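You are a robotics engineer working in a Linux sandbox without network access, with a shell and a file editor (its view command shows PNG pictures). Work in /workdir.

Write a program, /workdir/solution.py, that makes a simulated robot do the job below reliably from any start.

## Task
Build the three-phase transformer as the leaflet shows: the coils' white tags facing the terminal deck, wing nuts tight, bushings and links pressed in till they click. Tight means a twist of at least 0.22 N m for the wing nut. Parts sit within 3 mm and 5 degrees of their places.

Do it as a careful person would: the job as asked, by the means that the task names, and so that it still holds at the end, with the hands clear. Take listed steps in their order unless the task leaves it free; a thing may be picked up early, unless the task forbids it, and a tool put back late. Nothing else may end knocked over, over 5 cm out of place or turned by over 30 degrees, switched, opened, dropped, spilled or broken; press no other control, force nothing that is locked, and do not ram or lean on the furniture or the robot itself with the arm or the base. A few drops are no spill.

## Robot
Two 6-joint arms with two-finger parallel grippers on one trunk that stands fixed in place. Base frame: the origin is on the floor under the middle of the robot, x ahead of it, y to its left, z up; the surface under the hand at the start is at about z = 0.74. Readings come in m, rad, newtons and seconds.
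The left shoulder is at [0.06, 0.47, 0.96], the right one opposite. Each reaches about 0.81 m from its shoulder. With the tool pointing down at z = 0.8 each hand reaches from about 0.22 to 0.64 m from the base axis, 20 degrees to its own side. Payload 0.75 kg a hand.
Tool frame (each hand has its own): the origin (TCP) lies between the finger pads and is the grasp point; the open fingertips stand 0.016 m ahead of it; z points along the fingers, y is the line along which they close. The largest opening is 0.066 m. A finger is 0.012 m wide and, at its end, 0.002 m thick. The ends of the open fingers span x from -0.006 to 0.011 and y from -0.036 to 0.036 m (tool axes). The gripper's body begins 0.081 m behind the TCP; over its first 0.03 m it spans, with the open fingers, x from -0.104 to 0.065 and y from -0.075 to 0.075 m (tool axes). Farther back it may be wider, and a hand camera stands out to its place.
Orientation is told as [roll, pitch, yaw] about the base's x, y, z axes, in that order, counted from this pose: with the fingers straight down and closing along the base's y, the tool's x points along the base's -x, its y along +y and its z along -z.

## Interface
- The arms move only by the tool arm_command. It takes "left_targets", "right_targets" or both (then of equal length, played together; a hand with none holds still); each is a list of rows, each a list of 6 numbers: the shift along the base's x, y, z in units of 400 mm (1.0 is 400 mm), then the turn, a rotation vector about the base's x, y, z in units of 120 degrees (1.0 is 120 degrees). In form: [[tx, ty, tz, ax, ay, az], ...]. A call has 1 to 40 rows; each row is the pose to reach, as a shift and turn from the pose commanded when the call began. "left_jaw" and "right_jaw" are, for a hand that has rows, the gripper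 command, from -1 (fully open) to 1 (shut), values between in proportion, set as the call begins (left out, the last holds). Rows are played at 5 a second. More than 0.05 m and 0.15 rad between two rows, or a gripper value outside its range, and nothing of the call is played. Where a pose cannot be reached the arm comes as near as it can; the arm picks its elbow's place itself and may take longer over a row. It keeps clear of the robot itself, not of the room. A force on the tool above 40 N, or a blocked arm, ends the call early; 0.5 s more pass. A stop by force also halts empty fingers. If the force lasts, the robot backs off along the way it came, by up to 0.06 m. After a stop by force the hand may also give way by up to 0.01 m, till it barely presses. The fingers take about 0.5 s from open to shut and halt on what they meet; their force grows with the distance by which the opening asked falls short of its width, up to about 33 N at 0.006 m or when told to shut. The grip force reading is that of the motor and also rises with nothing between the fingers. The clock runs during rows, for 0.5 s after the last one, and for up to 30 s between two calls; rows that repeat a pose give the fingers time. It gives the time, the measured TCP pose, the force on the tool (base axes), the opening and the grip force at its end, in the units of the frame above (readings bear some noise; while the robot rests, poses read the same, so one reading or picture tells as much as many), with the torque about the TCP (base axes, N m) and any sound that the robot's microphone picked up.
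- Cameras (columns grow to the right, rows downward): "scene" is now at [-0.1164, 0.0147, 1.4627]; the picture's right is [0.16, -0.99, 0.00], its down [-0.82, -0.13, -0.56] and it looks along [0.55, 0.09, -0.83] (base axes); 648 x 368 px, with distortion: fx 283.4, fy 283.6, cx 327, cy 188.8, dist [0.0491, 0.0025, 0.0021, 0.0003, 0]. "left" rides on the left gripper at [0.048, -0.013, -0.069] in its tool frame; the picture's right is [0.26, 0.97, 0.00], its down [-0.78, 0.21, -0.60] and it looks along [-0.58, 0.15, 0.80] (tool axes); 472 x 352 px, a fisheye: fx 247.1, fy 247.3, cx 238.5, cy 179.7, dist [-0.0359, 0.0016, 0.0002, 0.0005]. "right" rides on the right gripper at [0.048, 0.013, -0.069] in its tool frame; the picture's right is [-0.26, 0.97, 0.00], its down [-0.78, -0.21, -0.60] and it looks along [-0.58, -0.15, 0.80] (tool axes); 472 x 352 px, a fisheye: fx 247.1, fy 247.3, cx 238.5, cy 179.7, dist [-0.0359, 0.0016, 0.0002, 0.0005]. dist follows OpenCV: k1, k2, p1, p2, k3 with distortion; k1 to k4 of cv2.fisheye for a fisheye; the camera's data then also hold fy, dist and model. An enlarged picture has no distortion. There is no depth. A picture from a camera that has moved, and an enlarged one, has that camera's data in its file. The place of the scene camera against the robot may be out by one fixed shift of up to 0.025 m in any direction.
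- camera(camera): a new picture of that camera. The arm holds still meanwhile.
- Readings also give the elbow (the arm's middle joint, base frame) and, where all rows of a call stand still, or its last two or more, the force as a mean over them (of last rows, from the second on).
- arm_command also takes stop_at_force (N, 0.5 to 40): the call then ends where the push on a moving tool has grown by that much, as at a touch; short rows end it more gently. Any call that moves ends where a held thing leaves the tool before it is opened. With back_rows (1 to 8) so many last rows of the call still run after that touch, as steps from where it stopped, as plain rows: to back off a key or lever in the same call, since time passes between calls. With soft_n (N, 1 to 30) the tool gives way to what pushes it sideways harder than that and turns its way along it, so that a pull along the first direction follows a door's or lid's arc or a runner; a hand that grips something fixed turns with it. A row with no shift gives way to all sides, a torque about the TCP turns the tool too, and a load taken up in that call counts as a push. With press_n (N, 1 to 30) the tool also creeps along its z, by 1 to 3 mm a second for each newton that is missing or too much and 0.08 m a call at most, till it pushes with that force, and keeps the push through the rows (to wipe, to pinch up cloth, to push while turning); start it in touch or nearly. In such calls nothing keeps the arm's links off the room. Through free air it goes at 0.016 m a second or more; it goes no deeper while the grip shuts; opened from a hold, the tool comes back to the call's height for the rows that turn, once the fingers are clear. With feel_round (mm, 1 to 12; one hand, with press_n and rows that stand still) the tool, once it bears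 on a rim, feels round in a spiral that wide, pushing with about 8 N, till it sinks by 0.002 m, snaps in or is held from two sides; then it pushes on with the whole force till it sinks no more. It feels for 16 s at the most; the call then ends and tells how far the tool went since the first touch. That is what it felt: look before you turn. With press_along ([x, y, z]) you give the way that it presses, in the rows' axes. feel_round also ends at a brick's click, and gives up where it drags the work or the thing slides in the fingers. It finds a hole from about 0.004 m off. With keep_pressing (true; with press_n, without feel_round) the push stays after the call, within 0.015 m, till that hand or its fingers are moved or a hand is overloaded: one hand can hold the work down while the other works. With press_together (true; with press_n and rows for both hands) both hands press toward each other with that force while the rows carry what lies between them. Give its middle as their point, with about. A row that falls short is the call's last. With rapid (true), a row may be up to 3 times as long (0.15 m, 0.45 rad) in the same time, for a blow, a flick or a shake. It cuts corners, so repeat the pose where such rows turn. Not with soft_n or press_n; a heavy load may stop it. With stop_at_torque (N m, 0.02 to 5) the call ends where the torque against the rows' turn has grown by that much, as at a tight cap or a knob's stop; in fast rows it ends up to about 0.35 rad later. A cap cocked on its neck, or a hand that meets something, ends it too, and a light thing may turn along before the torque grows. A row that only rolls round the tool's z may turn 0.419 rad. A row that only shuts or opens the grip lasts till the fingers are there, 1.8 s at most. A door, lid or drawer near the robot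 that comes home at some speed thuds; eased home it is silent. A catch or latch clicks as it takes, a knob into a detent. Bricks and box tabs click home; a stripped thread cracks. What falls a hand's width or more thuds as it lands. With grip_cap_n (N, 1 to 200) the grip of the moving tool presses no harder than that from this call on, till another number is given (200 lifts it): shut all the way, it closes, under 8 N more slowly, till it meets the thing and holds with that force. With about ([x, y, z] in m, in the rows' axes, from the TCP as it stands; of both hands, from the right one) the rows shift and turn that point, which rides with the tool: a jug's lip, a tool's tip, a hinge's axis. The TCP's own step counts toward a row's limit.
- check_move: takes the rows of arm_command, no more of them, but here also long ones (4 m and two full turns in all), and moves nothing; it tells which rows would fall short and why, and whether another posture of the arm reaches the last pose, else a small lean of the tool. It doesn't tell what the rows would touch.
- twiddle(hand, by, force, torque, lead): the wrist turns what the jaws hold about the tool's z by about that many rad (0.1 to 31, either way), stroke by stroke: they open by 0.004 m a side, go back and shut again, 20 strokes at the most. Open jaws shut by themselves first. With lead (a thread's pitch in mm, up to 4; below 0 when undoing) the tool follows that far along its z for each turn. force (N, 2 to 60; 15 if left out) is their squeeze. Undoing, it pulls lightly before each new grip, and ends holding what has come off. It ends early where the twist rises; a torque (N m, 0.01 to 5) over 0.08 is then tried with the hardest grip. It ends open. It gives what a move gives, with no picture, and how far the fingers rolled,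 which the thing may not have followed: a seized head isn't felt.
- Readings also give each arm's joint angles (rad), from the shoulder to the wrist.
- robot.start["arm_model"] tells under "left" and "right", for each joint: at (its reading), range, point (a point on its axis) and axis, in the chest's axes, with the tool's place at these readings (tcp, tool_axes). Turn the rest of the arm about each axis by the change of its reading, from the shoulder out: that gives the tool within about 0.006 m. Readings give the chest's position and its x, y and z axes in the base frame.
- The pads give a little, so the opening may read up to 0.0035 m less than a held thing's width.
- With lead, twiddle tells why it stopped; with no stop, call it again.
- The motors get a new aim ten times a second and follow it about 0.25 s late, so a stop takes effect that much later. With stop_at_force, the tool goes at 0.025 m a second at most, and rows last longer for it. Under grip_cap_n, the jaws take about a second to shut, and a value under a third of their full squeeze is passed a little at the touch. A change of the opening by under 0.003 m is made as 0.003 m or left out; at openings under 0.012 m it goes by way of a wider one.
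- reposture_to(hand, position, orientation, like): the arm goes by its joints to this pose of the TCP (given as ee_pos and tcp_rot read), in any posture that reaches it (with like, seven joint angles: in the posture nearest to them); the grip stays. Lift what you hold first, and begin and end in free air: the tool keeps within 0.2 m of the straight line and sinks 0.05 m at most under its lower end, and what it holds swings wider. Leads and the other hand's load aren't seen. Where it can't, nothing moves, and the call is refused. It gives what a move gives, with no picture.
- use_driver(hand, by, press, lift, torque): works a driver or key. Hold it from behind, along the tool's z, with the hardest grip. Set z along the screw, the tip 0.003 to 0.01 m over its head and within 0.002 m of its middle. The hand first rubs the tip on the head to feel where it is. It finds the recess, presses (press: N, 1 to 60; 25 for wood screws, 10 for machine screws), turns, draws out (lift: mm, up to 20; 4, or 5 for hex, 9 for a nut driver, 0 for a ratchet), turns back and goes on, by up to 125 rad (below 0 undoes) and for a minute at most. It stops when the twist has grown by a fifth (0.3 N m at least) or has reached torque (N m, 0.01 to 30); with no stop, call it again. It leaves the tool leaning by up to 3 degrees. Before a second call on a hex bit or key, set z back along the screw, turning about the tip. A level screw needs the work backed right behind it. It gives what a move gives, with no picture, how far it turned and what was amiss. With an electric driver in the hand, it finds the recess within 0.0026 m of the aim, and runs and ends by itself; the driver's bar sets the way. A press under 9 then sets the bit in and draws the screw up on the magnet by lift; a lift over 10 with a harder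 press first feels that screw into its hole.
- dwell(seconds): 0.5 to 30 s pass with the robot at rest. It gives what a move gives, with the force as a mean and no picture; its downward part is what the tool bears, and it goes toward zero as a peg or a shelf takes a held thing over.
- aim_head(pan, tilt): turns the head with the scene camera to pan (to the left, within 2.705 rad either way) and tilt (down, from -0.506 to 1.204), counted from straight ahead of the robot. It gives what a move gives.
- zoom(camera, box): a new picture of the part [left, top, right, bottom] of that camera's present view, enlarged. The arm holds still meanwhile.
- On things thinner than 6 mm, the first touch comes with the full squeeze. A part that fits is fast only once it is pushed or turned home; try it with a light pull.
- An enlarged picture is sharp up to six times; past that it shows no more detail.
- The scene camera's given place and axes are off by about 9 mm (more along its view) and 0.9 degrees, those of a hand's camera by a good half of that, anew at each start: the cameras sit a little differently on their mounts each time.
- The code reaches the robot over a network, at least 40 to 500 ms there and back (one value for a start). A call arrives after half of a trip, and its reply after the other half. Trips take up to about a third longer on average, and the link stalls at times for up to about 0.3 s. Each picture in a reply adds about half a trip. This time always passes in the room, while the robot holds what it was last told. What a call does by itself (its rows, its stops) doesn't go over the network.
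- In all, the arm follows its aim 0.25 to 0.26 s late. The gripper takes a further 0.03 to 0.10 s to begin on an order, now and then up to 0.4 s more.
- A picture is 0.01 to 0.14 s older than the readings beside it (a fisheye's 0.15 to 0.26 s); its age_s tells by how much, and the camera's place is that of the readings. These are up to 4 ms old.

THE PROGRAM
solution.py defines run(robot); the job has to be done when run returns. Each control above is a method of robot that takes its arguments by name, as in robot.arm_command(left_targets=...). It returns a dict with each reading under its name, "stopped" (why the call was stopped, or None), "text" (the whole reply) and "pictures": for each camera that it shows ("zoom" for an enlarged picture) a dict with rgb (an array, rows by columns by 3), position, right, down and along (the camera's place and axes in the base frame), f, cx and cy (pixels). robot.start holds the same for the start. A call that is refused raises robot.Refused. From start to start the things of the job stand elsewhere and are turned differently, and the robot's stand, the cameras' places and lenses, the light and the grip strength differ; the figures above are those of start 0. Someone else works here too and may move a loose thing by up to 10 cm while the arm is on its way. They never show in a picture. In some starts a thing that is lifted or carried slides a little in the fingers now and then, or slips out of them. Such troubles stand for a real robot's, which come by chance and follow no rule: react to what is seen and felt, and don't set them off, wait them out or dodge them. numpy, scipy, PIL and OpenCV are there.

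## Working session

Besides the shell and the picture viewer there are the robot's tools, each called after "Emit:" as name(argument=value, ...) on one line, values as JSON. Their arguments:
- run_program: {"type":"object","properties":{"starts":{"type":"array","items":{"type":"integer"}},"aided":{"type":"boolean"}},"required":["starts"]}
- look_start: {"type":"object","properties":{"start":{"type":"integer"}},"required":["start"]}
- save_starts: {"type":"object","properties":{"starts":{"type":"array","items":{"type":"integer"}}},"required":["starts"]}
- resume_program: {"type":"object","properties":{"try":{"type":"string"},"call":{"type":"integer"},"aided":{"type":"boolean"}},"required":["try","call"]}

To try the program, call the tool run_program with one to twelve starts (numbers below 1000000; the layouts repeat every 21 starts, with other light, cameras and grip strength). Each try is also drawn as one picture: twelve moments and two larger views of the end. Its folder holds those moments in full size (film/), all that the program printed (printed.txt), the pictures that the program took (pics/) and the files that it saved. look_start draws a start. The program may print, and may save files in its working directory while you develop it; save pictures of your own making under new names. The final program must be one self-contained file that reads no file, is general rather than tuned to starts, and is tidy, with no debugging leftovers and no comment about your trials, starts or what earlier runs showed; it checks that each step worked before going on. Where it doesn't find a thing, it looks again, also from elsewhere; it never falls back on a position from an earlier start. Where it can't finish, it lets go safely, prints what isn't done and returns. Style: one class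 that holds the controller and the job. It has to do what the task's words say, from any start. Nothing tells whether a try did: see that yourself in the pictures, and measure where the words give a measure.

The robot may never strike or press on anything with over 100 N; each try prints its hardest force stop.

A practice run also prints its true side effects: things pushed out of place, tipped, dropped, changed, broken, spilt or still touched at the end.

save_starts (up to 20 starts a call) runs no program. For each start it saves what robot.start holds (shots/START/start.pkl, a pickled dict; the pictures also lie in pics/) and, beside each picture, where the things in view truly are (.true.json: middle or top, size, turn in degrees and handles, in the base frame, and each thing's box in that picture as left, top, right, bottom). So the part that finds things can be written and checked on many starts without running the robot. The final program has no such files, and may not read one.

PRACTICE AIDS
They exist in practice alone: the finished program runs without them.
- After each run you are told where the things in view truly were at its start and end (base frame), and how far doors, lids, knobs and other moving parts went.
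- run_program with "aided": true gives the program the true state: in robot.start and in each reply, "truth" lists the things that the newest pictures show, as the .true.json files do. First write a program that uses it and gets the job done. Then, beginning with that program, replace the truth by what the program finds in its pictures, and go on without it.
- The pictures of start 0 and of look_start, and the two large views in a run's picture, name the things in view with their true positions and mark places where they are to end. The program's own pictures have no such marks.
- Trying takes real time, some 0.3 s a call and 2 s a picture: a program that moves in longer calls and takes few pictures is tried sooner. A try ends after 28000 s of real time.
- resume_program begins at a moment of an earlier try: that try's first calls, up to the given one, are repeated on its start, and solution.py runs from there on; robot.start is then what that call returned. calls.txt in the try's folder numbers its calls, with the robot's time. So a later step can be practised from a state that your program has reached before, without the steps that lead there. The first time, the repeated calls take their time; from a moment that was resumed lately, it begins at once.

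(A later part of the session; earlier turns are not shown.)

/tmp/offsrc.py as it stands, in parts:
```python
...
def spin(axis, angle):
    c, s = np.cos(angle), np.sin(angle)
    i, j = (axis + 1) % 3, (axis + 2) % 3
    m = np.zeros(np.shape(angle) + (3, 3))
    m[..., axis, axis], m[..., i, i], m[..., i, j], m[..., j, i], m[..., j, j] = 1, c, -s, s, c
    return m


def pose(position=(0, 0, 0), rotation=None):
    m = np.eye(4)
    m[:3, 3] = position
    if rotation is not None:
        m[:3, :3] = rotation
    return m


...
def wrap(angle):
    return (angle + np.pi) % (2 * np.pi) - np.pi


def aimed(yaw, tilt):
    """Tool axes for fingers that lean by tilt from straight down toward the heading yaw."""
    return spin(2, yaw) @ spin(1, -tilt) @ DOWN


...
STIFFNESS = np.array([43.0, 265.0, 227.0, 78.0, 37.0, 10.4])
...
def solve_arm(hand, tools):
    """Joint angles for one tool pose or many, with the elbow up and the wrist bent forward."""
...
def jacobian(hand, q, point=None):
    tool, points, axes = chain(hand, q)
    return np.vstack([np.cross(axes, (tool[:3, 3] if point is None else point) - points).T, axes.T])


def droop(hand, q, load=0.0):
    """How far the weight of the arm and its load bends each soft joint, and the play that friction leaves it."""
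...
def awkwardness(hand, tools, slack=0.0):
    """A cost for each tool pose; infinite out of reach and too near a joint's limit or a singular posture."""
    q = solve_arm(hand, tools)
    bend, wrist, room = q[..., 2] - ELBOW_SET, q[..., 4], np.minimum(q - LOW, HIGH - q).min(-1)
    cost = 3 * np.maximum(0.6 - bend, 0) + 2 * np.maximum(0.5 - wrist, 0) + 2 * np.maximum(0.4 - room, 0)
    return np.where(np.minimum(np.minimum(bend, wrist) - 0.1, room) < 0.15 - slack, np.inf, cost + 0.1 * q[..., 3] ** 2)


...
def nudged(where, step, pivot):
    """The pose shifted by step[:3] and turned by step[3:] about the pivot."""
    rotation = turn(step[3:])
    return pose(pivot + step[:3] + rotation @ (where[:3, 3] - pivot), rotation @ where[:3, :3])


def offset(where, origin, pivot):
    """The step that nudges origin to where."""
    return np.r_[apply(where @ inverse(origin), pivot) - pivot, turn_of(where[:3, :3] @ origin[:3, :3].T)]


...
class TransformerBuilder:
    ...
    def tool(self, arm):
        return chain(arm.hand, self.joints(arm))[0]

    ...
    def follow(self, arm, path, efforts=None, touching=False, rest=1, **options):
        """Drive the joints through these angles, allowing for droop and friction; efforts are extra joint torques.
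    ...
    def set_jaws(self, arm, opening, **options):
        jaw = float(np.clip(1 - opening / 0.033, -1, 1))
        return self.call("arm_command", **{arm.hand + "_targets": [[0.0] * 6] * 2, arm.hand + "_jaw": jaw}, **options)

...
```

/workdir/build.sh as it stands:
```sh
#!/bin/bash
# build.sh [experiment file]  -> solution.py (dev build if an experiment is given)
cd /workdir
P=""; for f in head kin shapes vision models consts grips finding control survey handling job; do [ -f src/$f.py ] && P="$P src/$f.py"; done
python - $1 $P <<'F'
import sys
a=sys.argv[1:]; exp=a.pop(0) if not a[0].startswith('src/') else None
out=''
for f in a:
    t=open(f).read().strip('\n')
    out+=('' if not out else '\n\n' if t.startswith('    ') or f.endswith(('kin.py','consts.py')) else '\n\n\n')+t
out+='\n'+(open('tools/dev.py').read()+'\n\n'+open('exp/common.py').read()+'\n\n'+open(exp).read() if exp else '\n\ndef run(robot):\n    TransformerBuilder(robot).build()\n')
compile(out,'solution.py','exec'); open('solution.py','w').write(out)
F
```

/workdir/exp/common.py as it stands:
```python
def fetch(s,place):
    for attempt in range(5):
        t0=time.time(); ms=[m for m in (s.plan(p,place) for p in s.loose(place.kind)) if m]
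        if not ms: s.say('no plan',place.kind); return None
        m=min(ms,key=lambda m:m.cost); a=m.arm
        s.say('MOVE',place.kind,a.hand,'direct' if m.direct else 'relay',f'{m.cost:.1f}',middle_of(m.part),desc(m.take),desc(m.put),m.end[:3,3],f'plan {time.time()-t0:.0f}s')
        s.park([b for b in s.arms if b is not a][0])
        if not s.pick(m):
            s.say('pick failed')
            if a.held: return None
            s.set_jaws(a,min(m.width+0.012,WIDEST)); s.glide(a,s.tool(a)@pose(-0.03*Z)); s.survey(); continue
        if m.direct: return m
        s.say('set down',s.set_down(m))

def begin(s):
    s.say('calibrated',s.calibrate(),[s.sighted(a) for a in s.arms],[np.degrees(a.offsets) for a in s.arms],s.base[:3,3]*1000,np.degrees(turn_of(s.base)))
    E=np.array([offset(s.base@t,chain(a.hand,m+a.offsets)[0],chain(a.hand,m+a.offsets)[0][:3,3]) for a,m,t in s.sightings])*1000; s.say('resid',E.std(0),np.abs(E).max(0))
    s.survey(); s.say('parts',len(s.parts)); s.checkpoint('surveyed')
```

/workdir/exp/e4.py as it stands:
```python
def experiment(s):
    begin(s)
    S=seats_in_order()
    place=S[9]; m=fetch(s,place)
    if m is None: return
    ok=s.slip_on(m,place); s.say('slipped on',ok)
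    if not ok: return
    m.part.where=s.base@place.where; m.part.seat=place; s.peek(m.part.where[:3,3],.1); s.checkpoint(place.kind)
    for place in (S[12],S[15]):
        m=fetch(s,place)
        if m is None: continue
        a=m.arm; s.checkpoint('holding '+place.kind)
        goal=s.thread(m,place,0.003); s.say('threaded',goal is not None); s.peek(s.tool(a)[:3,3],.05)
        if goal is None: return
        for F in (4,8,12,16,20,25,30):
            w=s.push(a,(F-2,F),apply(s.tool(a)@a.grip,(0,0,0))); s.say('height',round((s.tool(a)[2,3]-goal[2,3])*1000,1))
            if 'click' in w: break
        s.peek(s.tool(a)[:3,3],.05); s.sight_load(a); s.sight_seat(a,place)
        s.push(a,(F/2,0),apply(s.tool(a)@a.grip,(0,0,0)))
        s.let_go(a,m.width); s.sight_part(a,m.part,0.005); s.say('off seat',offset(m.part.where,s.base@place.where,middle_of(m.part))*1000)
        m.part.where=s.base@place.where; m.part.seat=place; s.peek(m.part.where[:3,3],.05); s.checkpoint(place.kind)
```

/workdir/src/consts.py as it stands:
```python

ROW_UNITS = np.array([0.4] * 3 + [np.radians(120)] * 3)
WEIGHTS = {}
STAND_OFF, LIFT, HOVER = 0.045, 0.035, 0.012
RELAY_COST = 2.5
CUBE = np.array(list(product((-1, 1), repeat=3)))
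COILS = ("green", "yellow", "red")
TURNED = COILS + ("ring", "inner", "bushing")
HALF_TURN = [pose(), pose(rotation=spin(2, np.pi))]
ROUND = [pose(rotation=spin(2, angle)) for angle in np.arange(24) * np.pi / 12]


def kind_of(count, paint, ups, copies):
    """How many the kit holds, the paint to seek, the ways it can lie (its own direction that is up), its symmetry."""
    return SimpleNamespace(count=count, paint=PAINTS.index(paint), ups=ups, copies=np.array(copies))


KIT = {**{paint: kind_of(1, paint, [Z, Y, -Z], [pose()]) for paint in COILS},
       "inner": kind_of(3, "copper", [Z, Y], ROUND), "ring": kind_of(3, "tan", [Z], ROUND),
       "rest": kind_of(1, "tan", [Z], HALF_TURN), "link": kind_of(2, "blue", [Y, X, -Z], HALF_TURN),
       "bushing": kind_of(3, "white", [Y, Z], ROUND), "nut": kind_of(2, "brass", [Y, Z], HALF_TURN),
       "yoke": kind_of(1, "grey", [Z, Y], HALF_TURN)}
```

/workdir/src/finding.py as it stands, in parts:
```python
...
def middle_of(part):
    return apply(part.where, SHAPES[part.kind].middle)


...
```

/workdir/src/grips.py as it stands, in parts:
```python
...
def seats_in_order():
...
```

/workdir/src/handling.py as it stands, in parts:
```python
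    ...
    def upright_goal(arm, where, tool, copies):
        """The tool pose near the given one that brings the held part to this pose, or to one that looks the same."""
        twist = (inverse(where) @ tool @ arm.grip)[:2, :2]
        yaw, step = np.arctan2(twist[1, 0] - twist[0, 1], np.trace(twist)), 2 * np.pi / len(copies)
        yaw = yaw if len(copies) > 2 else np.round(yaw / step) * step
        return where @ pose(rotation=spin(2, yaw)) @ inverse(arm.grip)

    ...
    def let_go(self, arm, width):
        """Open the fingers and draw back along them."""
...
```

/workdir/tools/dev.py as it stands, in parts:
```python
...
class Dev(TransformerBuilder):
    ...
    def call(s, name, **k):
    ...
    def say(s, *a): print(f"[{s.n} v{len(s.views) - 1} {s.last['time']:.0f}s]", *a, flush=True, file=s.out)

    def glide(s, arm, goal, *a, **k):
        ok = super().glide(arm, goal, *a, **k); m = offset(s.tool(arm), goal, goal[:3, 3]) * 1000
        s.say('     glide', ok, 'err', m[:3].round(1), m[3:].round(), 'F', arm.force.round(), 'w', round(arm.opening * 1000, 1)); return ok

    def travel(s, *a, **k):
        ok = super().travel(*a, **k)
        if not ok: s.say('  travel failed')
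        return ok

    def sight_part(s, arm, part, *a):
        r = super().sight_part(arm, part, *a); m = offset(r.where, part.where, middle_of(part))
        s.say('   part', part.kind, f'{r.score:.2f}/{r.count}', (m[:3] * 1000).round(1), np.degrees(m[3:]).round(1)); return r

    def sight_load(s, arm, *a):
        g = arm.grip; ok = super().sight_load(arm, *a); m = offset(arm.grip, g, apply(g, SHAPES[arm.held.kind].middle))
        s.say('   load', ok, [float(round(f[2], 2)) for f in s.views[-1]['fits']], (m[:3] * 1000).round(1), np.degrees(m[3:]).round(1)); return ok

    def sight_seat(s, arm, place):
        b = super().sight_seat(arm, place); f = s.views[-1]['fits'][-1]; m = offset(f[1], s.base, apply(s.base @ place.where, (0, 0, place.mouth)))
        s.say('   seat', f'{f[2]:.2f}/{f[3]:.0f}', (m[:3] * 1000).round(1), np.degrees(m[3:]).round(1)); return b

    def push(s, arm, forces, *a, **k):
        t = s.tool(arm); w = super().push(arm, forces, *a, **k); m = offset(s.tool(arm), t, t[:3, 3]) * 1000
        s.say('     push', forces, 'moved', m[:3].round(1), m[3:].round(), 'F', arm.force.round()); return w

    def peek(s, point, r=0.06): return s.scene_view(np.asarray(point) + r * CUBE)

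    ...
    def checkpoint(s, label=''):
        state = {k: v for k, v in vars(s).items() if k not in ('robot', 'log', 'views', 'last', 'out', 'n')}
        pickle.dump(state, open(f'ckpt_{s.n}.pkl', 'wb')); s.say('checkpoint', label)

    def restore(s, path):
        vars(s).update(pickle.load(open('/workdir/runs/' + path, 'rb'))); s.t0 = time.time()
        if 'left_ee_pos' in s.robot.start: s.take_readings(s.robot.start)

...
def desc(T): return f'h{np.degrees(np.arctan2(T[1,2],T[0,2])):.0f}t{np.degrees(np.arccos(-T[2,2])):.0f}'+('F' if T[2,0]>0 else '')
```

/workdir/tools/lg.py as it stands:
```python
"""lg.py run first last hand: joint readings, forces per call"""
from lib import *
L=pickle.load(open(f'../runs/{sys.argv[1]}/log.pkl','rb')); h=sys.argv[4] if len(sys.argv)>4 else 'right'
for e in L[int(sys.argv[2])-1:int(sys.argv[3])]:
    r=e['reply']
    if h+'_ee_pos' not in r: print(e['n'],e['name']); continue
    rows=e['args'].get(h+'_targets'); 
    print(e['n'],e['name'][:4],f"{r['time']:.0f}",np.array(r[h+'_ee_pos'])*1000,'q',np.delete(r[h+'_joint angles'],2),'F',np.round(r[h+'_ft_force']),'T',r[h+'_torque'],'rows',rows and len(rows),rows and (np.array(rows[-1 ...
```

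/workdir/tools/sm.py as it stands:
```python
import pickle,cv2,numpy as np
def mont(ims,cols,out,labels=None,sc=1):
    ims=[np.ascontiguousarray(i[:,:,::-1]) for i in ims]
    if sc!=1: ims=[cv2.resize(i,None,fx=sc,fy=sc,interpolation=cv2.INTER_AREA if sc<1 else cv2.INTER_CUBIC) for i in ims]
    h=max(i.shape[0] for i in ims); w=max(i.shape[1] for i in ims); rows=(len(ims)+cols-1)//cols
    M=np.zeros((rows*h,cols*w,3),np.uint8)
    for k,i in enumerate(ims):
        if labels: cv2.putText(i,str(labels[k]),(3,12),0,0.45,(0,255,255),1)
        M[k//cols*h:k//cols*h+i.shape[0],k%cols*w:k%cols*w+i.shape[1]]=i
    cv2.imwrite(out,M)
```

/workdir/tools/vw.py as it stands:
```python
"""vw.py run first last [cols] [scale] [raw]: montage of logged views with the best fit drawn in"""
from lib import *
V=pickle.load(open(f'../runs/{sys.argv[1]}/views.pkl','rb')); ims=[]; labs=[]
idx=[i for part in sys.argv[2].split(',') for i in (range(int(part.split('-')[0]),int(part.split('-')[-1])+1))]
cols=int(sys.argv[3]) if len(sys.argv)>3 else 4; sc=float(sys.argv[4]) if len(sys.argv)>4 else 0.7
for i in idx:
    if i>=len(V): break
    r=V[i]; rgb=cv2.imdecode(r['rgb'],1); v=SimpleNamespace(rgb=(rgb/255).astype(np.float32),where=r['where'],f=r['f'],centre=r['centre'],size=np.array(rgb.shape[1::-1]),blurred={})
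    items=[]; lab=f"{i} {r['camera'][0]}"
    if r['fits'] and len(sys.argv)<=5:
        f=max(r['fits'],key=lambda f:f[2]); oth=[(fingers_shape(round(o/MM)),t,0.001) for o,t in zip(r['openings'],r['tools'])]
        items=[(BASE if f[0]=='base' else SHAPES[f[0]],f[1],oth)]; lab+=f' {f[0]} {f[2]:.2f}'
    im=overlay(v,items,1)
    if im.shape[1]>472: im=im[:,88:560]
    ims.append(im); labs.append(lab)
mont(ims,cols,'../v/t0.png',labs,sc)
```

View /workdir/runs/012_start5/film.png

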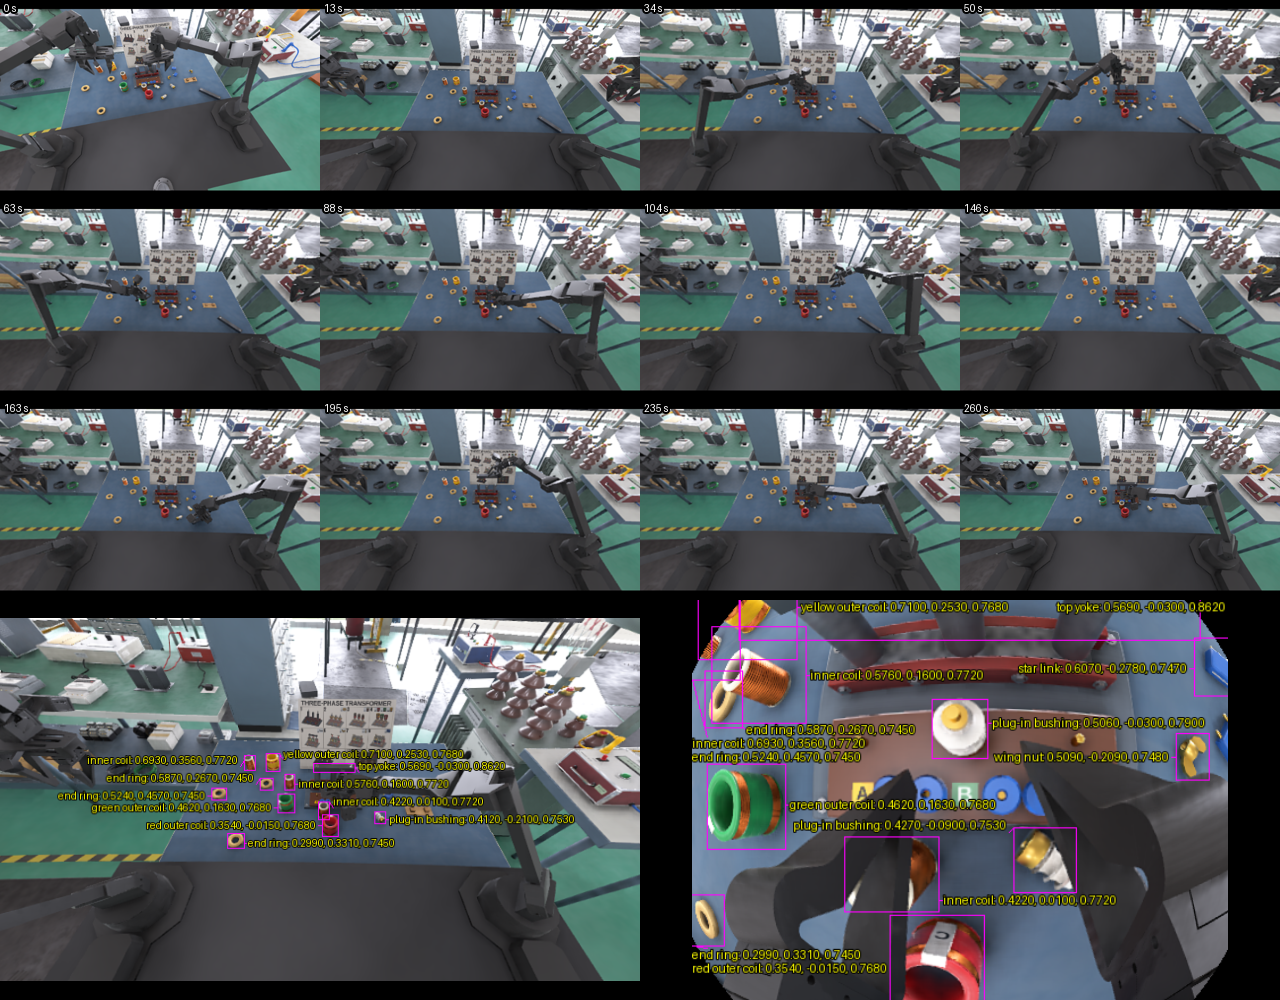

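```bash
cd /workdir/tools && cat > lg2.py <<'F'
"""lg2.py run first last hand: joint torques per call"""
from lib import *
L=pickle.load(open(f'../runs/{sys.argv[1]}/log.pkl','rb')); h=sys.argv[4] if len(sys.argv)>4 else 'right'
for e in L[int(sys.argv[2])-1:int(sys.argv[3])]:
    r=e['reply']
    if h+'_ee_pos' not in r: continue
    q=np.delete(r[h+'_joint angles'],2); tau=-jacobian(h,q).T@np.r_[r[h+'_ft_force'],r[h+'_torque']]; g=-droop(h,q)[0]*STIFFNESS
    rows=e['args'].get(h+'_targets')
    print(e['n'],f"{r['time']:.0f}",(np.array(r[h+'_ee_pos'])*1000).round(),'q',q[:3],'tau',tau.round(1),'g',g[1:3].round(1),rows and (np.array(rows[-1])*ROW_UNITS*1000).round(0)[:3])
F
python lg2.py 012_start5 65 94 | cut -c1-200; echo; python lg2.py 012_start0 64 87 | cut -c1-200
```

```text
65 154 [ 282. -467.  762.] q [0.122 0.283 2.45 ] tau [-0.1  0.6  0.7 -0.   0.1 -0. ] g [-3.2 -0.5] [ -4.  -4. -20.]
66 156 [ 282. -468.  761.] q [0.122 0.284 2.45 ] tau [-0.   1.2  0.8 -0.   0.1  0. ] g [-3.2 -0.5] [0. 0. 0.]
67 158 [ 279. -468.  793.] q [0.122 0.162 2.45 ] tau [-0.2 -1.9 -0.6 -0.2  0.7  0. ] g [-2.7 -0.7] [ 4.  1. 39.]
69 162 [ 311. -284.  795.] q [0.771 0.293 2.206] tau [-0.  -1.6 -1.7 -0.3 -0.2 -0. ] g [-3.6 -0.9] [ 30. 189.  -1.]
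70 163 [ 314. -282.  766.] q [0.771 0.382 2.204] tau [ 0.4 -2.1 -1.8 -0.2 -0.4 -0. ] g [-3.9 -0.8] [  3.   2. -28.]
71 165 [ 314. -281.  762.] q [0.773 0.398 2.203] tau [ 0.1  0.3 -1.5 -0.3 -0.9 -0.1] g [-4.  -0.7] [ 1. -0. -6.]
72 166 [ 316. -281.  762.] q [0.773 0.398 2.201] tau [ 0.  -0.2 -0.7 -0.1 -0.4 -0. ] g [-4.  -0.8] [0. 0. 0.]
73 168 [ 309. -269.  806.] q [0.81  0.274 2.182] tau [ 0.1 -0.9 -0.5 -0.   0.2  0. ] g [-3.6 -0.9] [-5. 13. 51.]
74 170 [ 309. -269.  806.] q [0.81  0.272 2.182] tau [-0.1 -1.  -0.7 -0.2  0.1 -0. ] g [-3.6 -0.9] [0. 0. 0.]
75 178 [ 295. -256.  788.] q [1.131 0.677 1.885] tau [ 0.4  0.3 -0.9 -0.2 -0.7  0. ] g [-5.1 -0.6] [-17.  12. -27.]
77 180 [ 304. -270.  771.] q [1.1   0.695 1.93 ] tau [-0.   0.3 -0.1 -0.  -0.3  0. ] g [-5.1 -0.5] [  9. -17. -19.]
79 182 [ 312. -285.  758.] q [1.054 0.726 1.943] tau [ 0.   0.8  0.8  0.4 -0.1 -0. ] g [-5.1 -0.5] [  7. -17. -12.]
80 184 [ 312. -286.  758.] q [1.054 0.726 1.943] tau [-0.3  1.1  0.9  0.2 -0.1 -0. ] g [-5.1 -0.5] [0. 0. 0.]
81 186 [ 309. -287.  789.] q [1.054 0.63  1.974] tau [-0.4 -2.1  0.2 -0.4  1.6  0. ] g [-4.8 -0.6] [ 1.  2. 42.]
83 195 [568. -42. 969.] q [0.485 0.873 0.777] tau [-1.4 -3.8 -3.6  1.  -2.   0. ] g [-6.8 -1.7] [258. 244. 192.]
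84 197 [580. -42. 920.] q [0.468 0.995 0.717] tau [ 0.4 -2.9 -1.6  0.8 -0.   0. ] g [-7.  -1.6] [ 11.  -2. -56.]
85 198 [577. -44. 903.] q [0.468 0.997 0.771] tau [ 2.6 -5.2 -0.3  0.8  3.2  0.1] g [-7.  -1.6] [-4.  0. 18.]
88 201 [578. -45. 882.] q [0.463 0.991 0.874] tau [ 3.8 -2.7  3.4  0.   5.4  0.4] g [-7.  -1.6] [ 3. -4.  1.]
89 204 [578. -46. 883.] q [0.464 0.981 0.887] tau [ 1.7 -9.9 -0.4  0.9  5.3  0.2] g [-7.  -1.6] [-1. -1.  0.]
90 205 [578. -46. 883.] q [0.466 0.981 0.89 ] tau [-0.2 -1.6 -0.6  0.2  0.2 -0. ] g [-7.  -1.6] [-0.  2. 37.]
91 208 [578. -46. 884.] q [0.464 0.979 0.892] tau [-0.1 -7.6 -2.   0.9  2.1  0.1] g [-7.  -1.6] [ 3.  0. 41.]
92 210 [578. -46. 883.] q [0.464 0.977 0.902] tau [-0.2 -3.8 -2.   0.8  0.1  0. ] g [-7.  -1.6] [  1.  -1. -27.]
93 211 [580. -45. 884.] q [0.464 0.977 0.908] tau [ 0.7 -1.3  0.4  0.   1.1 -0. ] g [-7.  -1.6] [0. 0. 0.]
94 213 [575. -82. 904.] q [0.407 0.871 1.037] tau [ 1.  -0.7  0.8 -0.1  1.3 -0.1] g [-6.7 -1.6] [ -7. -39.  17.]

64 146 [ 524. -490.  760.] q [-0.342  0.81   1.583] tau [ 0.2  0.9  0.6 -0.2 -0.1  0. ] g [-5.9 -1. ] [  1.  14. -14.]
65 147 [ 524. -490.  760.] q [-0.342  0.81   1.583] tau [ 0.3  1.9  1.1 -0.2 -0.   0. ] g [-5.9 -1. ] [0. 0. 0.]
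66 149 [ 521. -489.  787.] q [-0.34   0.744  1.597] tau [ 0.6 -3.4 -0.1  0.5  1.8 -0. ] g [-5.7 -1. ] [ 3. -1. 48.]
68 155 [575. -86. 923.] q [0.452 0.831 0.923] tau [-0.3 -3.  -1.8  0.5 -0.3 -0. ] g [-6.6 -1.6] [ 48. 406. 128.]
69 157 [569. -88. 911.] q [0.449 0.833 0.96 ] tau [-0.1 -2.7 -1.7  0.6 -0.3  0. ] g [-6.6 -1.6] [ -4.  -3. -10.]
72 159 [572. -88. 910.] q [0.449 0.834 0.96 ] tau [-0.2 -3.4 -2.9  0.8 -1.1 -0. ] g [-6.6 -1.6] [2. 2. 2.]
73 160 [572. -88. 909.] q [0.449 0.831 0.97 ] tau [ 1.1 -3.5 -0.5  0.4  1.3 -0. ] g [-6.6 -1.6] [-1. -2. 17.]
74 161 [571. -89. 909.] q [0.449 0.827 0.976] tau [ 1.8 -3.7 -0.4  0.5  1.7 -0. ] g [-6.6 -1.6] [-2. -0.  1.]
75 162 [571. -87. 908.] q [0.452 0.827 0.984] tau [ 0.1 -0.5  0.1  0.2  0.2  0.1] g [-6.6 -1.6] [  1.   0. -28.]
76 164 [571. -86. 906.] q [0.452 0.829 0.99 ] tau [-0.5  1.4  2.1 -0.3  1.1  0.2] g [-6.6 -1.6] [-2. -1. -6.]
77 165 [571. -89. 912.] q [0.45  0.827 0.963] tau [ 0.6 -4.9 -2.6  1.   0.1 -0. ] g [-6.6 -1.6] [ 5.  1. 44.]
80 167 [574. -87. 915.] q [0.445 0.829 0.967] tau [-0.5 -3.6 -3.   0.9 -1.   0. ] g [-6.6 -1.6] [  1.   1. -23.]
81 168 [571. -87. 911.] q [0.445 0.831 0.976] tau [ 0.2 -3.  -1.8  0.7 -0.1  0. ] g [-6.6 -1.6] [-6.  0. -8.]
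82 169 [570. -88. 910.] q [0.445 0.834 0.972] tau [-0.9 -3.4 -3.1  0.8 -1.3  0. ] g [-6.6 -1.6] [3. 1. 6.]
83 171 [573. -86. 904.] q [0.447 0.845 0.974] tau [-0.7 -2.4 -1.4  0.4 -0.3  0. ] g [-6.6 -1.6] [  1.   0. -12.]
84 173 [572. -87. 895.] q [0.447 0.853 0.984] tau [-0.3 -2.2 -1.2  0.3 -0.  -0. ] g [-6.6 -1.6] [ -2.  -1. -11.]
85 174 [572. -87. 882.] q [0.447 0.869 1.004] tau [-0.1 -3.  -1.9  0.7 -0.4  0. ] g [-6.7 -1.6] [  3.   1. -12.]
86 176 [572. -85. 883.] q [0.447 0.869 1.004] tau [ 0.4 -0.2 -0.5  0.3 -0.2  0. ] g [-6.7 -1.6] [0. 0. 0.]
87 178 [ 576. -117.  925.] q [0.393 0.763 1.065] tau [ 0.8 -1.   0.7  0.   1.3  0. ] g [-6.3 -1.6] [ -0. -33.  53.]
```

```bash
cd /workdir
python - <<'F'
import re
p='/workdir/src/consts.py'; t=open(p).read()
t=t.replace('WEIGHTS = {}','WEIGHTS = {"yoke": 4.3, "inner": 1.2, "green": 2.0, "yellow": 2.0, "red": 2.0}')
open(p,'w').write(t)
F
cat > exp/e5.py <<'F'
def tr(s,name):
    s.call('camera',camera='scene')
    s.say('   TRUTH',[{k:v for k,v in t.items() if k not in('box','size')} for t in getattr(s,'truth',[]) if name in str(t.get('name'))])
def arc(s,a,pivot,angle,start=None):
    t=s.tool(a) if start is None else start; n=int(abs(angle)/0.05)+1
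    tools=np.array([nudged(t,np.r_[0,0,0,0,0,angle*(i+1)/n],pivot) for i in range(n)])
    ok=np.isfinite(awkwardness(a.hand,tools)); k=n if ok.all() else int(np.argmin(ok))
    return tools[:k]
def experiment(s):
    s.restore('012_start0/ckpt_88.pkl')
    place=seats_in_order()[11]; m=fetch(s,place); a=m.arm; s.checkpoint('holding nut')
    home=s.base@place.where; piv=home[:3,3]
    goal=s.upright_goal(a,home,m.put,place.copies)
    back=arc(s,a,piv,0.7,pose(0.02*Z)@goal); s.say('back',len(back)); put=pose(-0.02*Z)@back[-1]
    s.travel(a,solve_arm(a.hand,pose(0.025*Z)@put))
    s.glide(a,pose(0.017*Z)@put,0.006); s.sight_load(a); goal=s.upright_goal(a,s.sight_seat(a,place)@place.where,put,place.copies)
    H=lambda: s.say('height',round((s.tool(a)[2,3]-goal[2,3])*1000,1),'T',a.torque)
    for h in (0.013,0.012,0.004): s.glide(a,pose(h*Z)@goal,0.003,touching=h<0.01); H()
    tr(s,'nut'); s.push(a,(1,3),piv); H(); tr(s,'nut'); s.peek(piv,0.04); s.sight_load(a); s.checkpoint('on stud')
    for i in range(4):
        ts=arc(s,a,piv,-0.35)
        if not len(ts): break
        qs=list(solve_arm(a.hand,ts)); s.say(s.follow(a,qs,[-3*jacobian(a.hand,q,piv)[2] for q in qs],touching=True)[0],len(qs)); H(); tr(s,'nut')
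    s.peek(piv,0.04); s.sight_load(a); s.push(a,(0,),piv); s.let_go(a,m.width); tr(s,'nut'); s.peek(piv,0.04); s.sight_part(a,m.part,0.005); s.checkpoint('let go')
F
./build.sh exp/e5.py; sed -n 86,91p runs/012_start0/calls.txt | cut -c1-120; python -c "
import json;d=json.load(open('/workdir/shots/0/pics/000_scene.true.json'));print(str(d)[:600])" 2>&1 | cut -c1-700; ls shots/0/pics
```

```text
86 175.7 s arm_command
87 177.8 s arm_command
88 178.1 s zoom
89 180.0 s arm_command
90 184.6 s arm_command
91 185.0 s zoom
{'time_s': 0.0, 'things': [{'name': 'end ring', 'centre': [0.421, 0.236, 0.745], 'size': [0.056, 0.056, 0.011], 'yaw': 22.0, 'tilt': 0, 'foot_top_z': [0.74, 0.751], 'box': [274, 158, 292, 174]}, {'name': 'inner coil', 'centre': [0.503, 0.188, 0.772], 'size': [0.039, 0.039, 0.064], 'yaw': 63.0, 'tilt': 0, 'foot_top_z': [0.74, 0.804], 'box': [296, 132, 309, 153]}, {'name': 'yellow outer coil', 'centre': [0.601, 0.123, 0.768], 'size': [0.058, 0.058, 0.056], 'yaw': -165.0, 'tilt': 0, 'foot_top_z': [0.74, 0.796], 'box': [317, 113, 334, 137]}, {'name': 'end ring', 'centre': [0.351, 0.111, 0.745], 's
000_left.json
000_left.png
000_left.true.json
000_right.json
000_right.png
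000_right.true.json
000_scene.json
000_scene.png
000_scene.true.json
```

Emit:
resume_program(try="012_start0", call=88, aided=true)

```text
start 0: the program ran to its end; ended at 227 s after 37 calls; force stops 0; side effects: none; picture: runs/013_start0/film.png
truly, at the start (base frame, m): end ring middle [0.421, 0.236, 0.745], turned 22.0 degrees; inner coil middle [0.503, 0.188, 0.772], turned 63.0 degrees; yellow outer coil middle [0.601, 0.123, 0.768], turned -165.0 degrees; end ring middle [0.351, 0.111, 0.745], turned 70.0 degrees; inner coil middle [0.625, 0.268, 0.772], turned 170.0 degrees; green outer coil middle [0.544, 0.402, 0.768], turned -27.0 degrees; end ring middle [0.505, 0.278, 0.745], turned -84.0 degrees; inner coil middle [0.452, 0.415, 0.772], turned -179.0 degrees; red outer coil middle [0.641, -0.012, 0.768], turned 44.0 degrees; top yoke middle [0.526, -0.48, 0.75], turned 83.0 degrees; plug-in bushing middle [0.629, -0.204, 0.753], turned -85.0 degrees; plug-in bushing middle [0.537, -0.317, 0.753], turned 82.0 degrees; plug-in bushing middle [0.37, -0.125, 0.753], turned 18.0 degrees; wing nut middle [0.623, -0.274, 0.748], turned -82.0 degrees; star link middle [0.598, -0.411, 0.747], turned -17.0 degrees; wing nut middle [0.362, -0.442, 0.748], turned -126.0 degrees
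truly, at the end (base frame, m): end ring middle [0.421, 0.236, 0.745], turned 22.0 degrees; inner coil middle [0.503, 0.188, 0.772], turned 63.0 degrees; yellow outer coil middle [0.601, 0.123, 0.768], turned -165.0 degrees; end ring middle [0.351, 0.111, 0.745], turned 70.0 degrees; inner coil middle [0.625, 0.268, 0.772], turned 170.0 degrees; green outer coil middle [0.544, 0.402, 0.768], turned -27.0 degrees; end ring middle [0.505, 0.278, 0.745], turned -84.0 degrees; inner coil middle [0.452, 0.415, 0.772], turned -179.0 degrees; red outer coil middle [0.641, -0.012, 0.768], turned 44.0 degrees; top yoke middle [0.57, -0.08, 0.862], turned 90.0 degrees; plug-in bushing middle [0.629, -0.204, 0.753], turned -85.0 degrees; plug-in bushing middle [0.37, -0.125, 0.753], turned 18.0 degrees; wing nut middle [0.57, -0.148, 0.89], turned 127.0 degrees; wing nut middle [0.362, -0.442, 0.748], turned -126.0 degrees; star link middle [0.403, -0.218, 0.747], turned -32.0 degrees; leaflet middle [0.794, -0.08, 0.873], turned -90.0 degrees
```

```bash
cd /workdir && cat runs/013_start0/say.txt | cut -c1-260 | head -70; cd tools && python vw.py 013_start0 0-12 4 0.6
```

```text
[0 v-1 178s] MOVE nut right direct 2.7 [ 0.62 -0.28  0.75] h9t25 h90t65F [ 0.57 -0.15  0.87] plan 0s
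[3 v0 186s]    part nut 0.46/106 [ 1.2 -0.9 -1.6] [-0.6  6.3 -3.7]
[4 v0 188s]      glide True err [ 0.2 -0.1 -0.2] [-1.  1.  3.] F [-4. -1.  1.] w 51.7
[5 v1 188s]    part nut 0.41/106 [ 0.7 -0.  -0. ] [-1.8  3.1 -0.3]
[6 v1 190s]      glide True err [-0.9  0.2 -0.5] [-1. -1.  1.] F [-3. -2.  2.] w 51.7
[8 v1 193s]      glide True err [ 0.5  0.1 -1.3] [0. 4. 4.] F [ 1.  1. -4.] w 35.0
[9 v2 193s]    load True [0.74, 0.74] [ 1.9  0.3 -1.9] [-2.6 -9.2 -3.1]
[9 v2 193s] checkpoint holding nut
[9 v2 193s] back 6
[11 v2 202s]      glide True err [-0.8 -0.3  0.5] [-1.  2.  6.] F [-1.  0.  1.] w 35.0
[12 v3 202s]    load True [0.69, 0.69] [-0.  -0.   0.1] [-0.3  0.  -0.1]
[13 v4 202s]    seat 0.74/296 [-0.1 -1.7 -1.7] [0.3 0.1 0.3]
[14 v4 204s]      glide True err [ 0.4 -0.2 -1.2] [ 3. -3.  2.] F [-1. -0.  1.] w 35.0
[14 v4 204s] height 11.8 T [-0.05  0.03  0.11]
[15 v4 205s]      glide True err [ 0.1 -0.6 -0.3] [-3.  5. -5.] F [ 7.  2. -2.] w 35.0
[15 v4 205s] height 11.7 T [ 0.03 -0.01  0.01]
[16 v4 207s]      glide True err [0.7 0.6 3. ] [  7. -13.  -1.] F [-3. -1.  1.] w 35.0
[16 v4 207s] height 7.0 T [0.03 0.05 0.09]
[17 v4 207s]    TRUTH [{'name': 'wing nut', 'centre': [0.57, -0.148, 0.891], 'yaw': -163.0, 'tilt': 3, 'foot_top_z': [0.879, 0.903]}, {'name': 'wing nut', 'centre': [0.362, -0.442, 0.748], 'yaw': -126.0, 'tilt': 90, 'foot_top_z': [0.74, 0.756]}]
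[18 v4 209s]      push (1, 3) moved [ 0.   0.2 -1.2] [-2.  3. -2.] F [-2. -1.  3.]
[18 v4 209s] height 5.8 T [-0.07  0.11  0.1 ]
[19 v4 209s]    TRUTH [{'name': 'wing nut', 'centre': [0.57, -0.148, 0.89], 'yaw': -163.0, 'tilt': 0, 'foot_top_z': [0.879, 0.901]}, {'name': 'wing nut', 'centre': [0.362, -0.442, 0.748], 'yaw': -126.0, 'tilt': 90, 'foot_top_z': [0.74, 0.756]}]
[21 v6 209s]    load True [0.73, 0.73] [-0.1 -0.1  0.1] [ 0.5 -0.4  0.7]
[21 v6 209s] checkpoint on stud
[22 v6 212s] None 7
[22 v6 212s] height 5.9 T [0.02 0.06 0.13]
[23 v6 212s]    TRUTH [{'name': 'wing nut', 'centre': [0.57, -0.148, 0.89], 'yaw': 178.0, 'tilt': 0, 'foot_top_z': [0.879, 0.901]}, {'name': 'wing nut', 'centre': [0.362, -0.442, 0.748], 'yaw': -126.0, 'tilt': 90, 'foot_top_z': [0.74, 0.756]}]
[24 v6 215s] None 7
[24 v6 215s] height 5.8 T [0.03 0.01 0.11]
[25 v6 215s]    TRUTH [{'name': 'wing nut', 'centre': [0.57, -0.148, 0.89], 'yaw': 158.0, 'tilt': 0, 'foot_top_z': [0.879, 0.901]}, {'name': 'wing nut', 'centre': [0.362, -0.442, 0.748], 'yaw': -126.0, 'tilt': 90, 'foot_top_z': [0.74, 0.756]}]
[26 v6 217s] None 7
[26 v6 217s] height 5.5 T [ 0.06 -0.02  0.1 ]
[27 v6 217s]    TRUTH [{'name': 'wing nut', 'centre': [0.57, -0.148, 0.89], 'yaw': 138.0, 'tilt': 0, 'foot_top_z': [0.879, 0.901]}, {'name': 'wing nut', 'centre': [0.362, -0.442, 0.748], 'yaw': -126.0, 'tilt': 90, 'foot_top_z': [0.74, 0.756]}]
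[28 v6 219s] None 4
[28 v6 219s] height 5.3 T [ 0.07 -0.14  0.09]
[29 v6 219s]    TRUTH [{'name': 'wing nut', 'centre': [0.57, -0.148, 0.89], 'yaw': 127.0, 'tilt': 0, 'foot_top_z': [0.879, 0.901]}, {'name': 'wing nut', 'centre': [0.362, -0.442, 0.748], 'yaw': -126.0, 'tilt': 90, 'foot_top_z': [0.74, 0.756]}]
[31 v8 219s]    load True [0.74, 0.74] [ 0.3 -0.1 -0.4] [ 1.  -0.7  1.1]
[32 v8 222s]      push (0,) moved [1.  1.  1.1] [-3. -4. -5.] F [14. 10. -9.]
[34 v8 226s]      glide True err [ 1.  -0.4  0.7] [ 0. -5. -1.] F [ 4.  2. -2.] w 51.9
[35 v8 226s]    TRUTH [{'name': 'wing nut', 'centre': [0.57, -0.148, 0.89], 'yaw': 127.0, 'tilt': 0, 'foot_top_z': [0.879, 0.901]}, {'name': 'wing nut', 'centre': [0.362, -0.442, 0.748], 'yaw': -126.0, 'tilt': 90, 'foot_top_z': [0.74, 0.756]}]
[37 v10 226s]    part nut 0.89/106 [-1.2 -0.3 -0.4] [0.3 0.3 0.2]
[37 v10 226s] checkpoint let go
[37 v10 226s] real 44
```

View /workdir/v/t0.png

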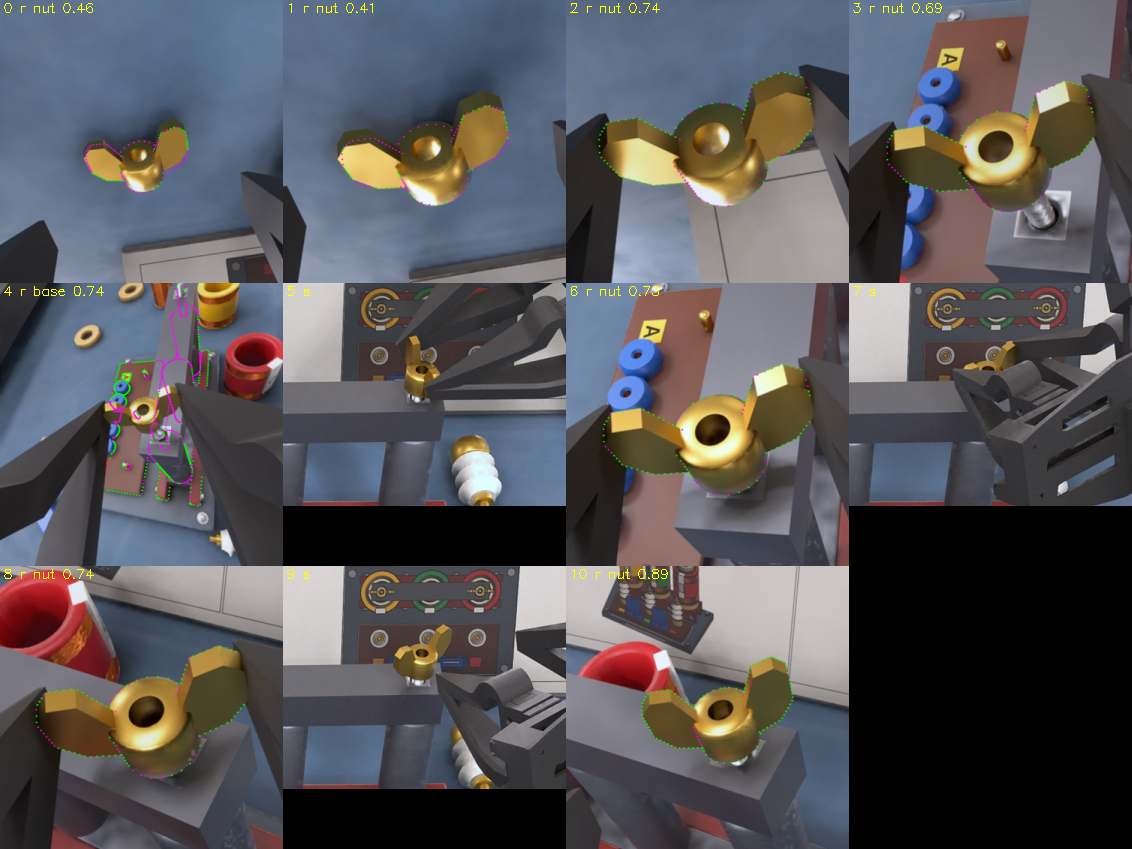

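```bash
cd /workdir && tail -3 runs/013_start0/calls.txt; ls runs/013_start0/*.pkl; cat >> exp/common.py <<'F'

def tr(s,name,near=None):
    s.call('camera',camera='scene')
    T=[t for t in getattr(s,'truth',[]) if name in t['name'] and (near is None or np.linalg.norm(np.array(t['centre'])-near)<0.05)]
    s.say('   TRUTH',[(t['centre'],t['yaw'],t['tilt'],t['foot_top_z'][0]) for t in T]); return T
def arc(s,a,pivot,angle,start=None):
    t=s.tool(a) if start is None else start; n=int(abs(angle)/0.05)+1
    tools=np.array([nudged(t,np.r_[0,0,0,0,0,angle*(i+1)/n],pivot) for i in range(n)])
    ok=np.isfinite(awkwardness(a.hand,tools)); k=n if ok.all() else int(np.argmin(ok))
    return tools[:k]
F
cat > exp/e6.py <<'F'
def experiment(s):
    s.restore('013_start0/ckpt_37.pkl')
    place=seats_in_order()[11]; a=s.arms[1]; home=s.base@place.where; piv=home[:3,3]+[0,-0.001,-0.001]
    nut=min([p for p in s.parts if p.kind=='nut'],key=lambda p:np.linalg.norm(middle_of(p)-piv)); nut.seat=place
    best=None
    for tilt in np.radians(np.arange(15,56,5)):
        for h in np.radians(np.arange(0,80,10)):
            R=aimed(h,tilt); T=pose(piv+[0,0,0.02],R); c=awkwardness(a.hand,np.array([pose(0.02*spin(2,x)@X)@T for x in np.arange(8)*np.pi/4])).max()+2*tilt
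            if best is None or c<best[0]: best=(c,R)
    R=best[1]; s.say('dial',desc(R),best[0])
    low=np.array([0.0075,0,0.016])
    def at(phi,z,r=0.013): return pose(piv+spin(2,phi)@X*r+z*Z-R@low,R)
    s.set_jaws(a,0.0)
    phi=np.arctan2(nut.where[1,0],nut.where[0,0])+np.pi/2; z=0.006+0.015
    s.travel(a,solve_arm(a.hand,at(phi,0.045))); s.glide(a,at(phi,z),0.006)
    for i in range(16):
        phis=phi-np.arange(1,9)*np.pi/8; phi=phis[-1]
        r=s.follow(a,list(solve_arm(a.hand,np.array([at(p,z) for p in phis]))),rest=0)
        m=offset(s.tool(a),at(phi,z),s.tool(a)[:3,3])*1000
        s.say('half',i,r[0],'phi',round(np.degrees(wrap(phi))),'err',m[:3].round(1),'F',a.force.round(),'T',a.torque)
        T=tr(s,'nut',piv)
        if i<2: s.peek(piv+0.015*Z,0.04)
        if T:
            z=T[0]['foot_top_z'][0]-0.873+0.015
            if T[0]['foot_top_z'][0]<0.8735: break
    s.checkpoint('dialed')
F
./build.sh exp/e6.py
```

```text
123 226.1 s camera
124 226.4 s zoom
125 226.7 s zoom
runs/013_start0/ckpt_21.pkl
runs/013_start0/ckpt_37.pkl
runs/013_start0/ckpt_9.pkl
runs/013_start0/log.pkl
runs/013_start0/views.pkl
```

Emit:
resume_program(try="013_start0", call=125, aided=true)

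```text
start 0: the program ran to its end; ended at 281 s after 37 calls; force stops 0; side effects: none; picture: runs/014_start0/film.png
truly, at the start (base frame, m): end ring middle [0.421, 0.236, 0.745], turned 22.0 degrees; inner coil middle [0.503, 0.188, 0.772], turned 63.0 degrees; yellow outer coil middle [0.601, 0.123, 0.768], turned -165.0 degrees; end ring middle [0.351, 0.111, 0.745], turned 70.0 degrees; inner coil middle [0.625, 0.268, 0.772], turned 170.0 degrees; green outer coil middle [0.544, 0.402, 0.768], turned -27.0 degrees; end ring middle [0.505, 0.278, 0.745], turned -84.0 degrees; inner coil middle [0.452, 0.415, 0.772], turned -179.0 degrees; red outer coil middle [0.641, -0.012, 0.768], turned 44.0 degrees; top yoke middle [0.526, -0.48, 0.75], turned 83.0 degrees; plug-in bushing middle [0.629, -0.204, 0.753], turned -85.0 degrees; plug-in bushing middle [0.537, -0.317, 0.753], turned 82.0 degrees; plug-in bushing middle [0.37, -0.125, 0.753], turned 18.0 degrees; wing nut middle [0.623, -0.274, 0.748], turned -82.0 degrees; star link middle [0.598, -0.411, 0.747], turned -17.0 degrees; wing nut middle [0.362, -0.442, 0.748], turned -126.0 degrees
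truly, at the end (base frame, m): end ring middle [0.421, 0.236, 0.745], turned 22.0 degrees; inner coil middle [0.503, 0.188, 0.772], turned 63.0 degrees; yellow outer coil middle [0.601, 0.123, 0.768], turned -165.0 degrees; end ring middle [0.351, 0.111, 0.745], turned 70.0 degrees; inner coil middle [0.625, 0.268, 0.772], turned 170.0 degrees; green outer coil middle [0.544, 0.402, 0.768], turned -27.0 degrees; end ring middle [0.505, 0.278, 0.745], turned -84.0 degrees; inner coil middle [0.452, 0.415, 0.772], turned -179.0 degrees; red outer coil middle [0.641, -0.012, 0.768], turned 44.0 degrees; top yoke middle [0.57, -0.08, 0.862], turned 90.0 degrees; plug-in bushing middle [0.629, -0.204, 0.753], turned -85.0 degrees; plug-in bushing middle [0.537, -0.317, 0.753], turned 82.0 degrees; plug-in bushing middle [0.37, -0.125, 0.753], turned 18.0 degrees; wing nut middle [0.57, -0.148, 0.889], turned -162.0 degrees; star link middle [0.598, -0.411, 0.747], turned -17.0 degrees; wing nut middle [0.362, -0.442, 0.748], turned -126.0 degrees
```

```bash
cd /workdir && cat runs/014_start0/say.txt | cut -c1-200 | head -60
```

```text
[0 v-1 227s] dial h30t15 0.5948645257272733
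[3 v-1 238s]      glide True err [0.7 0.6 2.1] [-1.  0. -4.] F [-0. -0.  0.] w 0.0
[4 v-1 240s] half 0 None phi 36 err [-0.7  1.8  0.5] F [-6. -4. -0.] T [ 0.05 -0.09 -0.01]
[5 v-1 240s]    TRUTH [([0.57, -0.148, 0.89], 123.0, 0, 0.879)]
[7 v0 243s] half 1 None phi -144 err [7.3 0.2 2.2] F [19. 11. -2.] T [ 0.07 -0.07 -0.06]
[8 v0 243s]    TRUTH [([0.57, -0.148, 0.89], 42.0, 0, 0.879)]
[10 v1 246s] half 2 None phi 36 err [-9.8  2.9 -3.9] F [-6. -4. -1.] T [ 0.06 -0.08 -0.02]
[11 v1 246s]    TRUTH [([0.57, -0.148, 0.89], 24.0, 0, 0.879)]
[12 v1 248s] half 3 None phi -144 err [ 2.4 -4.  -1.9] F [ 7.  5. -0.] T [-0.03  0.07  0.  ]
[13 v1 248s]    TRUTH [([0.57, -0.148, 0.889], 9.0, 0, 0.878)]
[14 v1 251s] half 4 None phi 36 err [-0.5  1.4  2.5] F [-7. -4. -0.] T [ 0.07 -0.09 -0.01]
[15 v1 251s]    TRUTH [([0.57, -0.148, 0.889], -6.0, 0, 0.878)]
[16 v1 254s] half 5 None phi -144 err [-0.2 -0.6 -1.4] F [ 7.  4. -0.] T [-0.05  0.1   0.02]
[17 v1 254s]    TRUTH [([0.57, -0.148, 0.889], -8.0, 0, 0.878)]
[18 v1 257s] half 6 None phi 36 err [-0.3  0.8  1.6] F [-6. -4. -1.] T [ 0.   -0.11  0.  ]
[19 v1 257s]    TRUTH [([0.57, -0.148, 0.889], -15.0, 0, 0.878)]
[20 v1 259s] half 7 None phi -144 err [-0.2 -0.9 -1.4] F [ 7.  5. -0.] T [-0.05  0.07  0.  ]
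[21 v1 259s]    TRUTH [([0.57, -0.148, 0.889], -19.0, 0, 0.878)]
[22 v1 262s] half 8 None phi 36 err [0.3 1.  0.7] F [-6. -4. -0.] T [ 0.05 -0.12  0.  ]
[23 v1 262s]    TRUTH [([0.57, -0.148, 0.889], -23.0, 0, 0.878)]
[24 v1 264s] half 9 None phi -144 err [-0.3 -0.4 -0.6] F [ 6.  4. -1.] T [-0.06  0.1  -0.03]
[25 v1 264s]    TRUTH [([0.57, -0.148, 0.889], -29.0, 0, 0.878)]
[26 v1 267s] half 10 None phi 36 err [-0.5  1.1  0.9] F [-7. -5. -1.] T [ 0.04 -0.12 -0.04]
[27 v1 267s]    TRUTH [([0.57, -0.148, 0.889], -36.0, 0, 0.878)]
[28 v1 270s] half 11 None phi -144 err [ 0.1 -0.9 -1.2] F [ 6.  5. -0.] T [-0.03  0.09  0.01]
[29 v1 270s]    TRUTH [([0.57, -0.148, 0.889], -44.0, 0, 0.878)]
[30 v1 272s] half 12 None phi 36 err [-0.1  0.7  1.2] F [-6. -5. -1.] T [ 0.06 -0.13 -0.01]
[31 v1 272s]    TRUTH [([0.57, -0.148, 0.889], -46.0, 0, 0.878)]
[32 v1 275s] half 13 None phi -144 err [ 5.2 -6.5  2.4] F [8. 5. 2.] T [-0.08  0.08  0.  ]
[33 v1 275s]    TRUTH [([0.57, -0.148, 0.889], -128.0, 0, 0.878)]
[34 v1 278s] half 14 None phi 36 err [-4.9  5.9 -1.5] F [-6. -4. -1.] T [ 0.07 -0.12  0.01]
[35 v1 278s]    TRUTH [([0.57, -0.148, 0.889], -147.0, 0, 0.878)]
[36 v1 280s] half 15 None phi -144 err [ 0.4 -0.9 -1.4] F [ 7.  4. -0.] T [-0.02  0.11  0.01]
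[37 v1 280s]    TRUTH [([0.57, -0.148, 0.889], -162.0, 0, 0.878)]
[37 v1 280s] checkpoint dialed
[37 v1 280s] real 44
```

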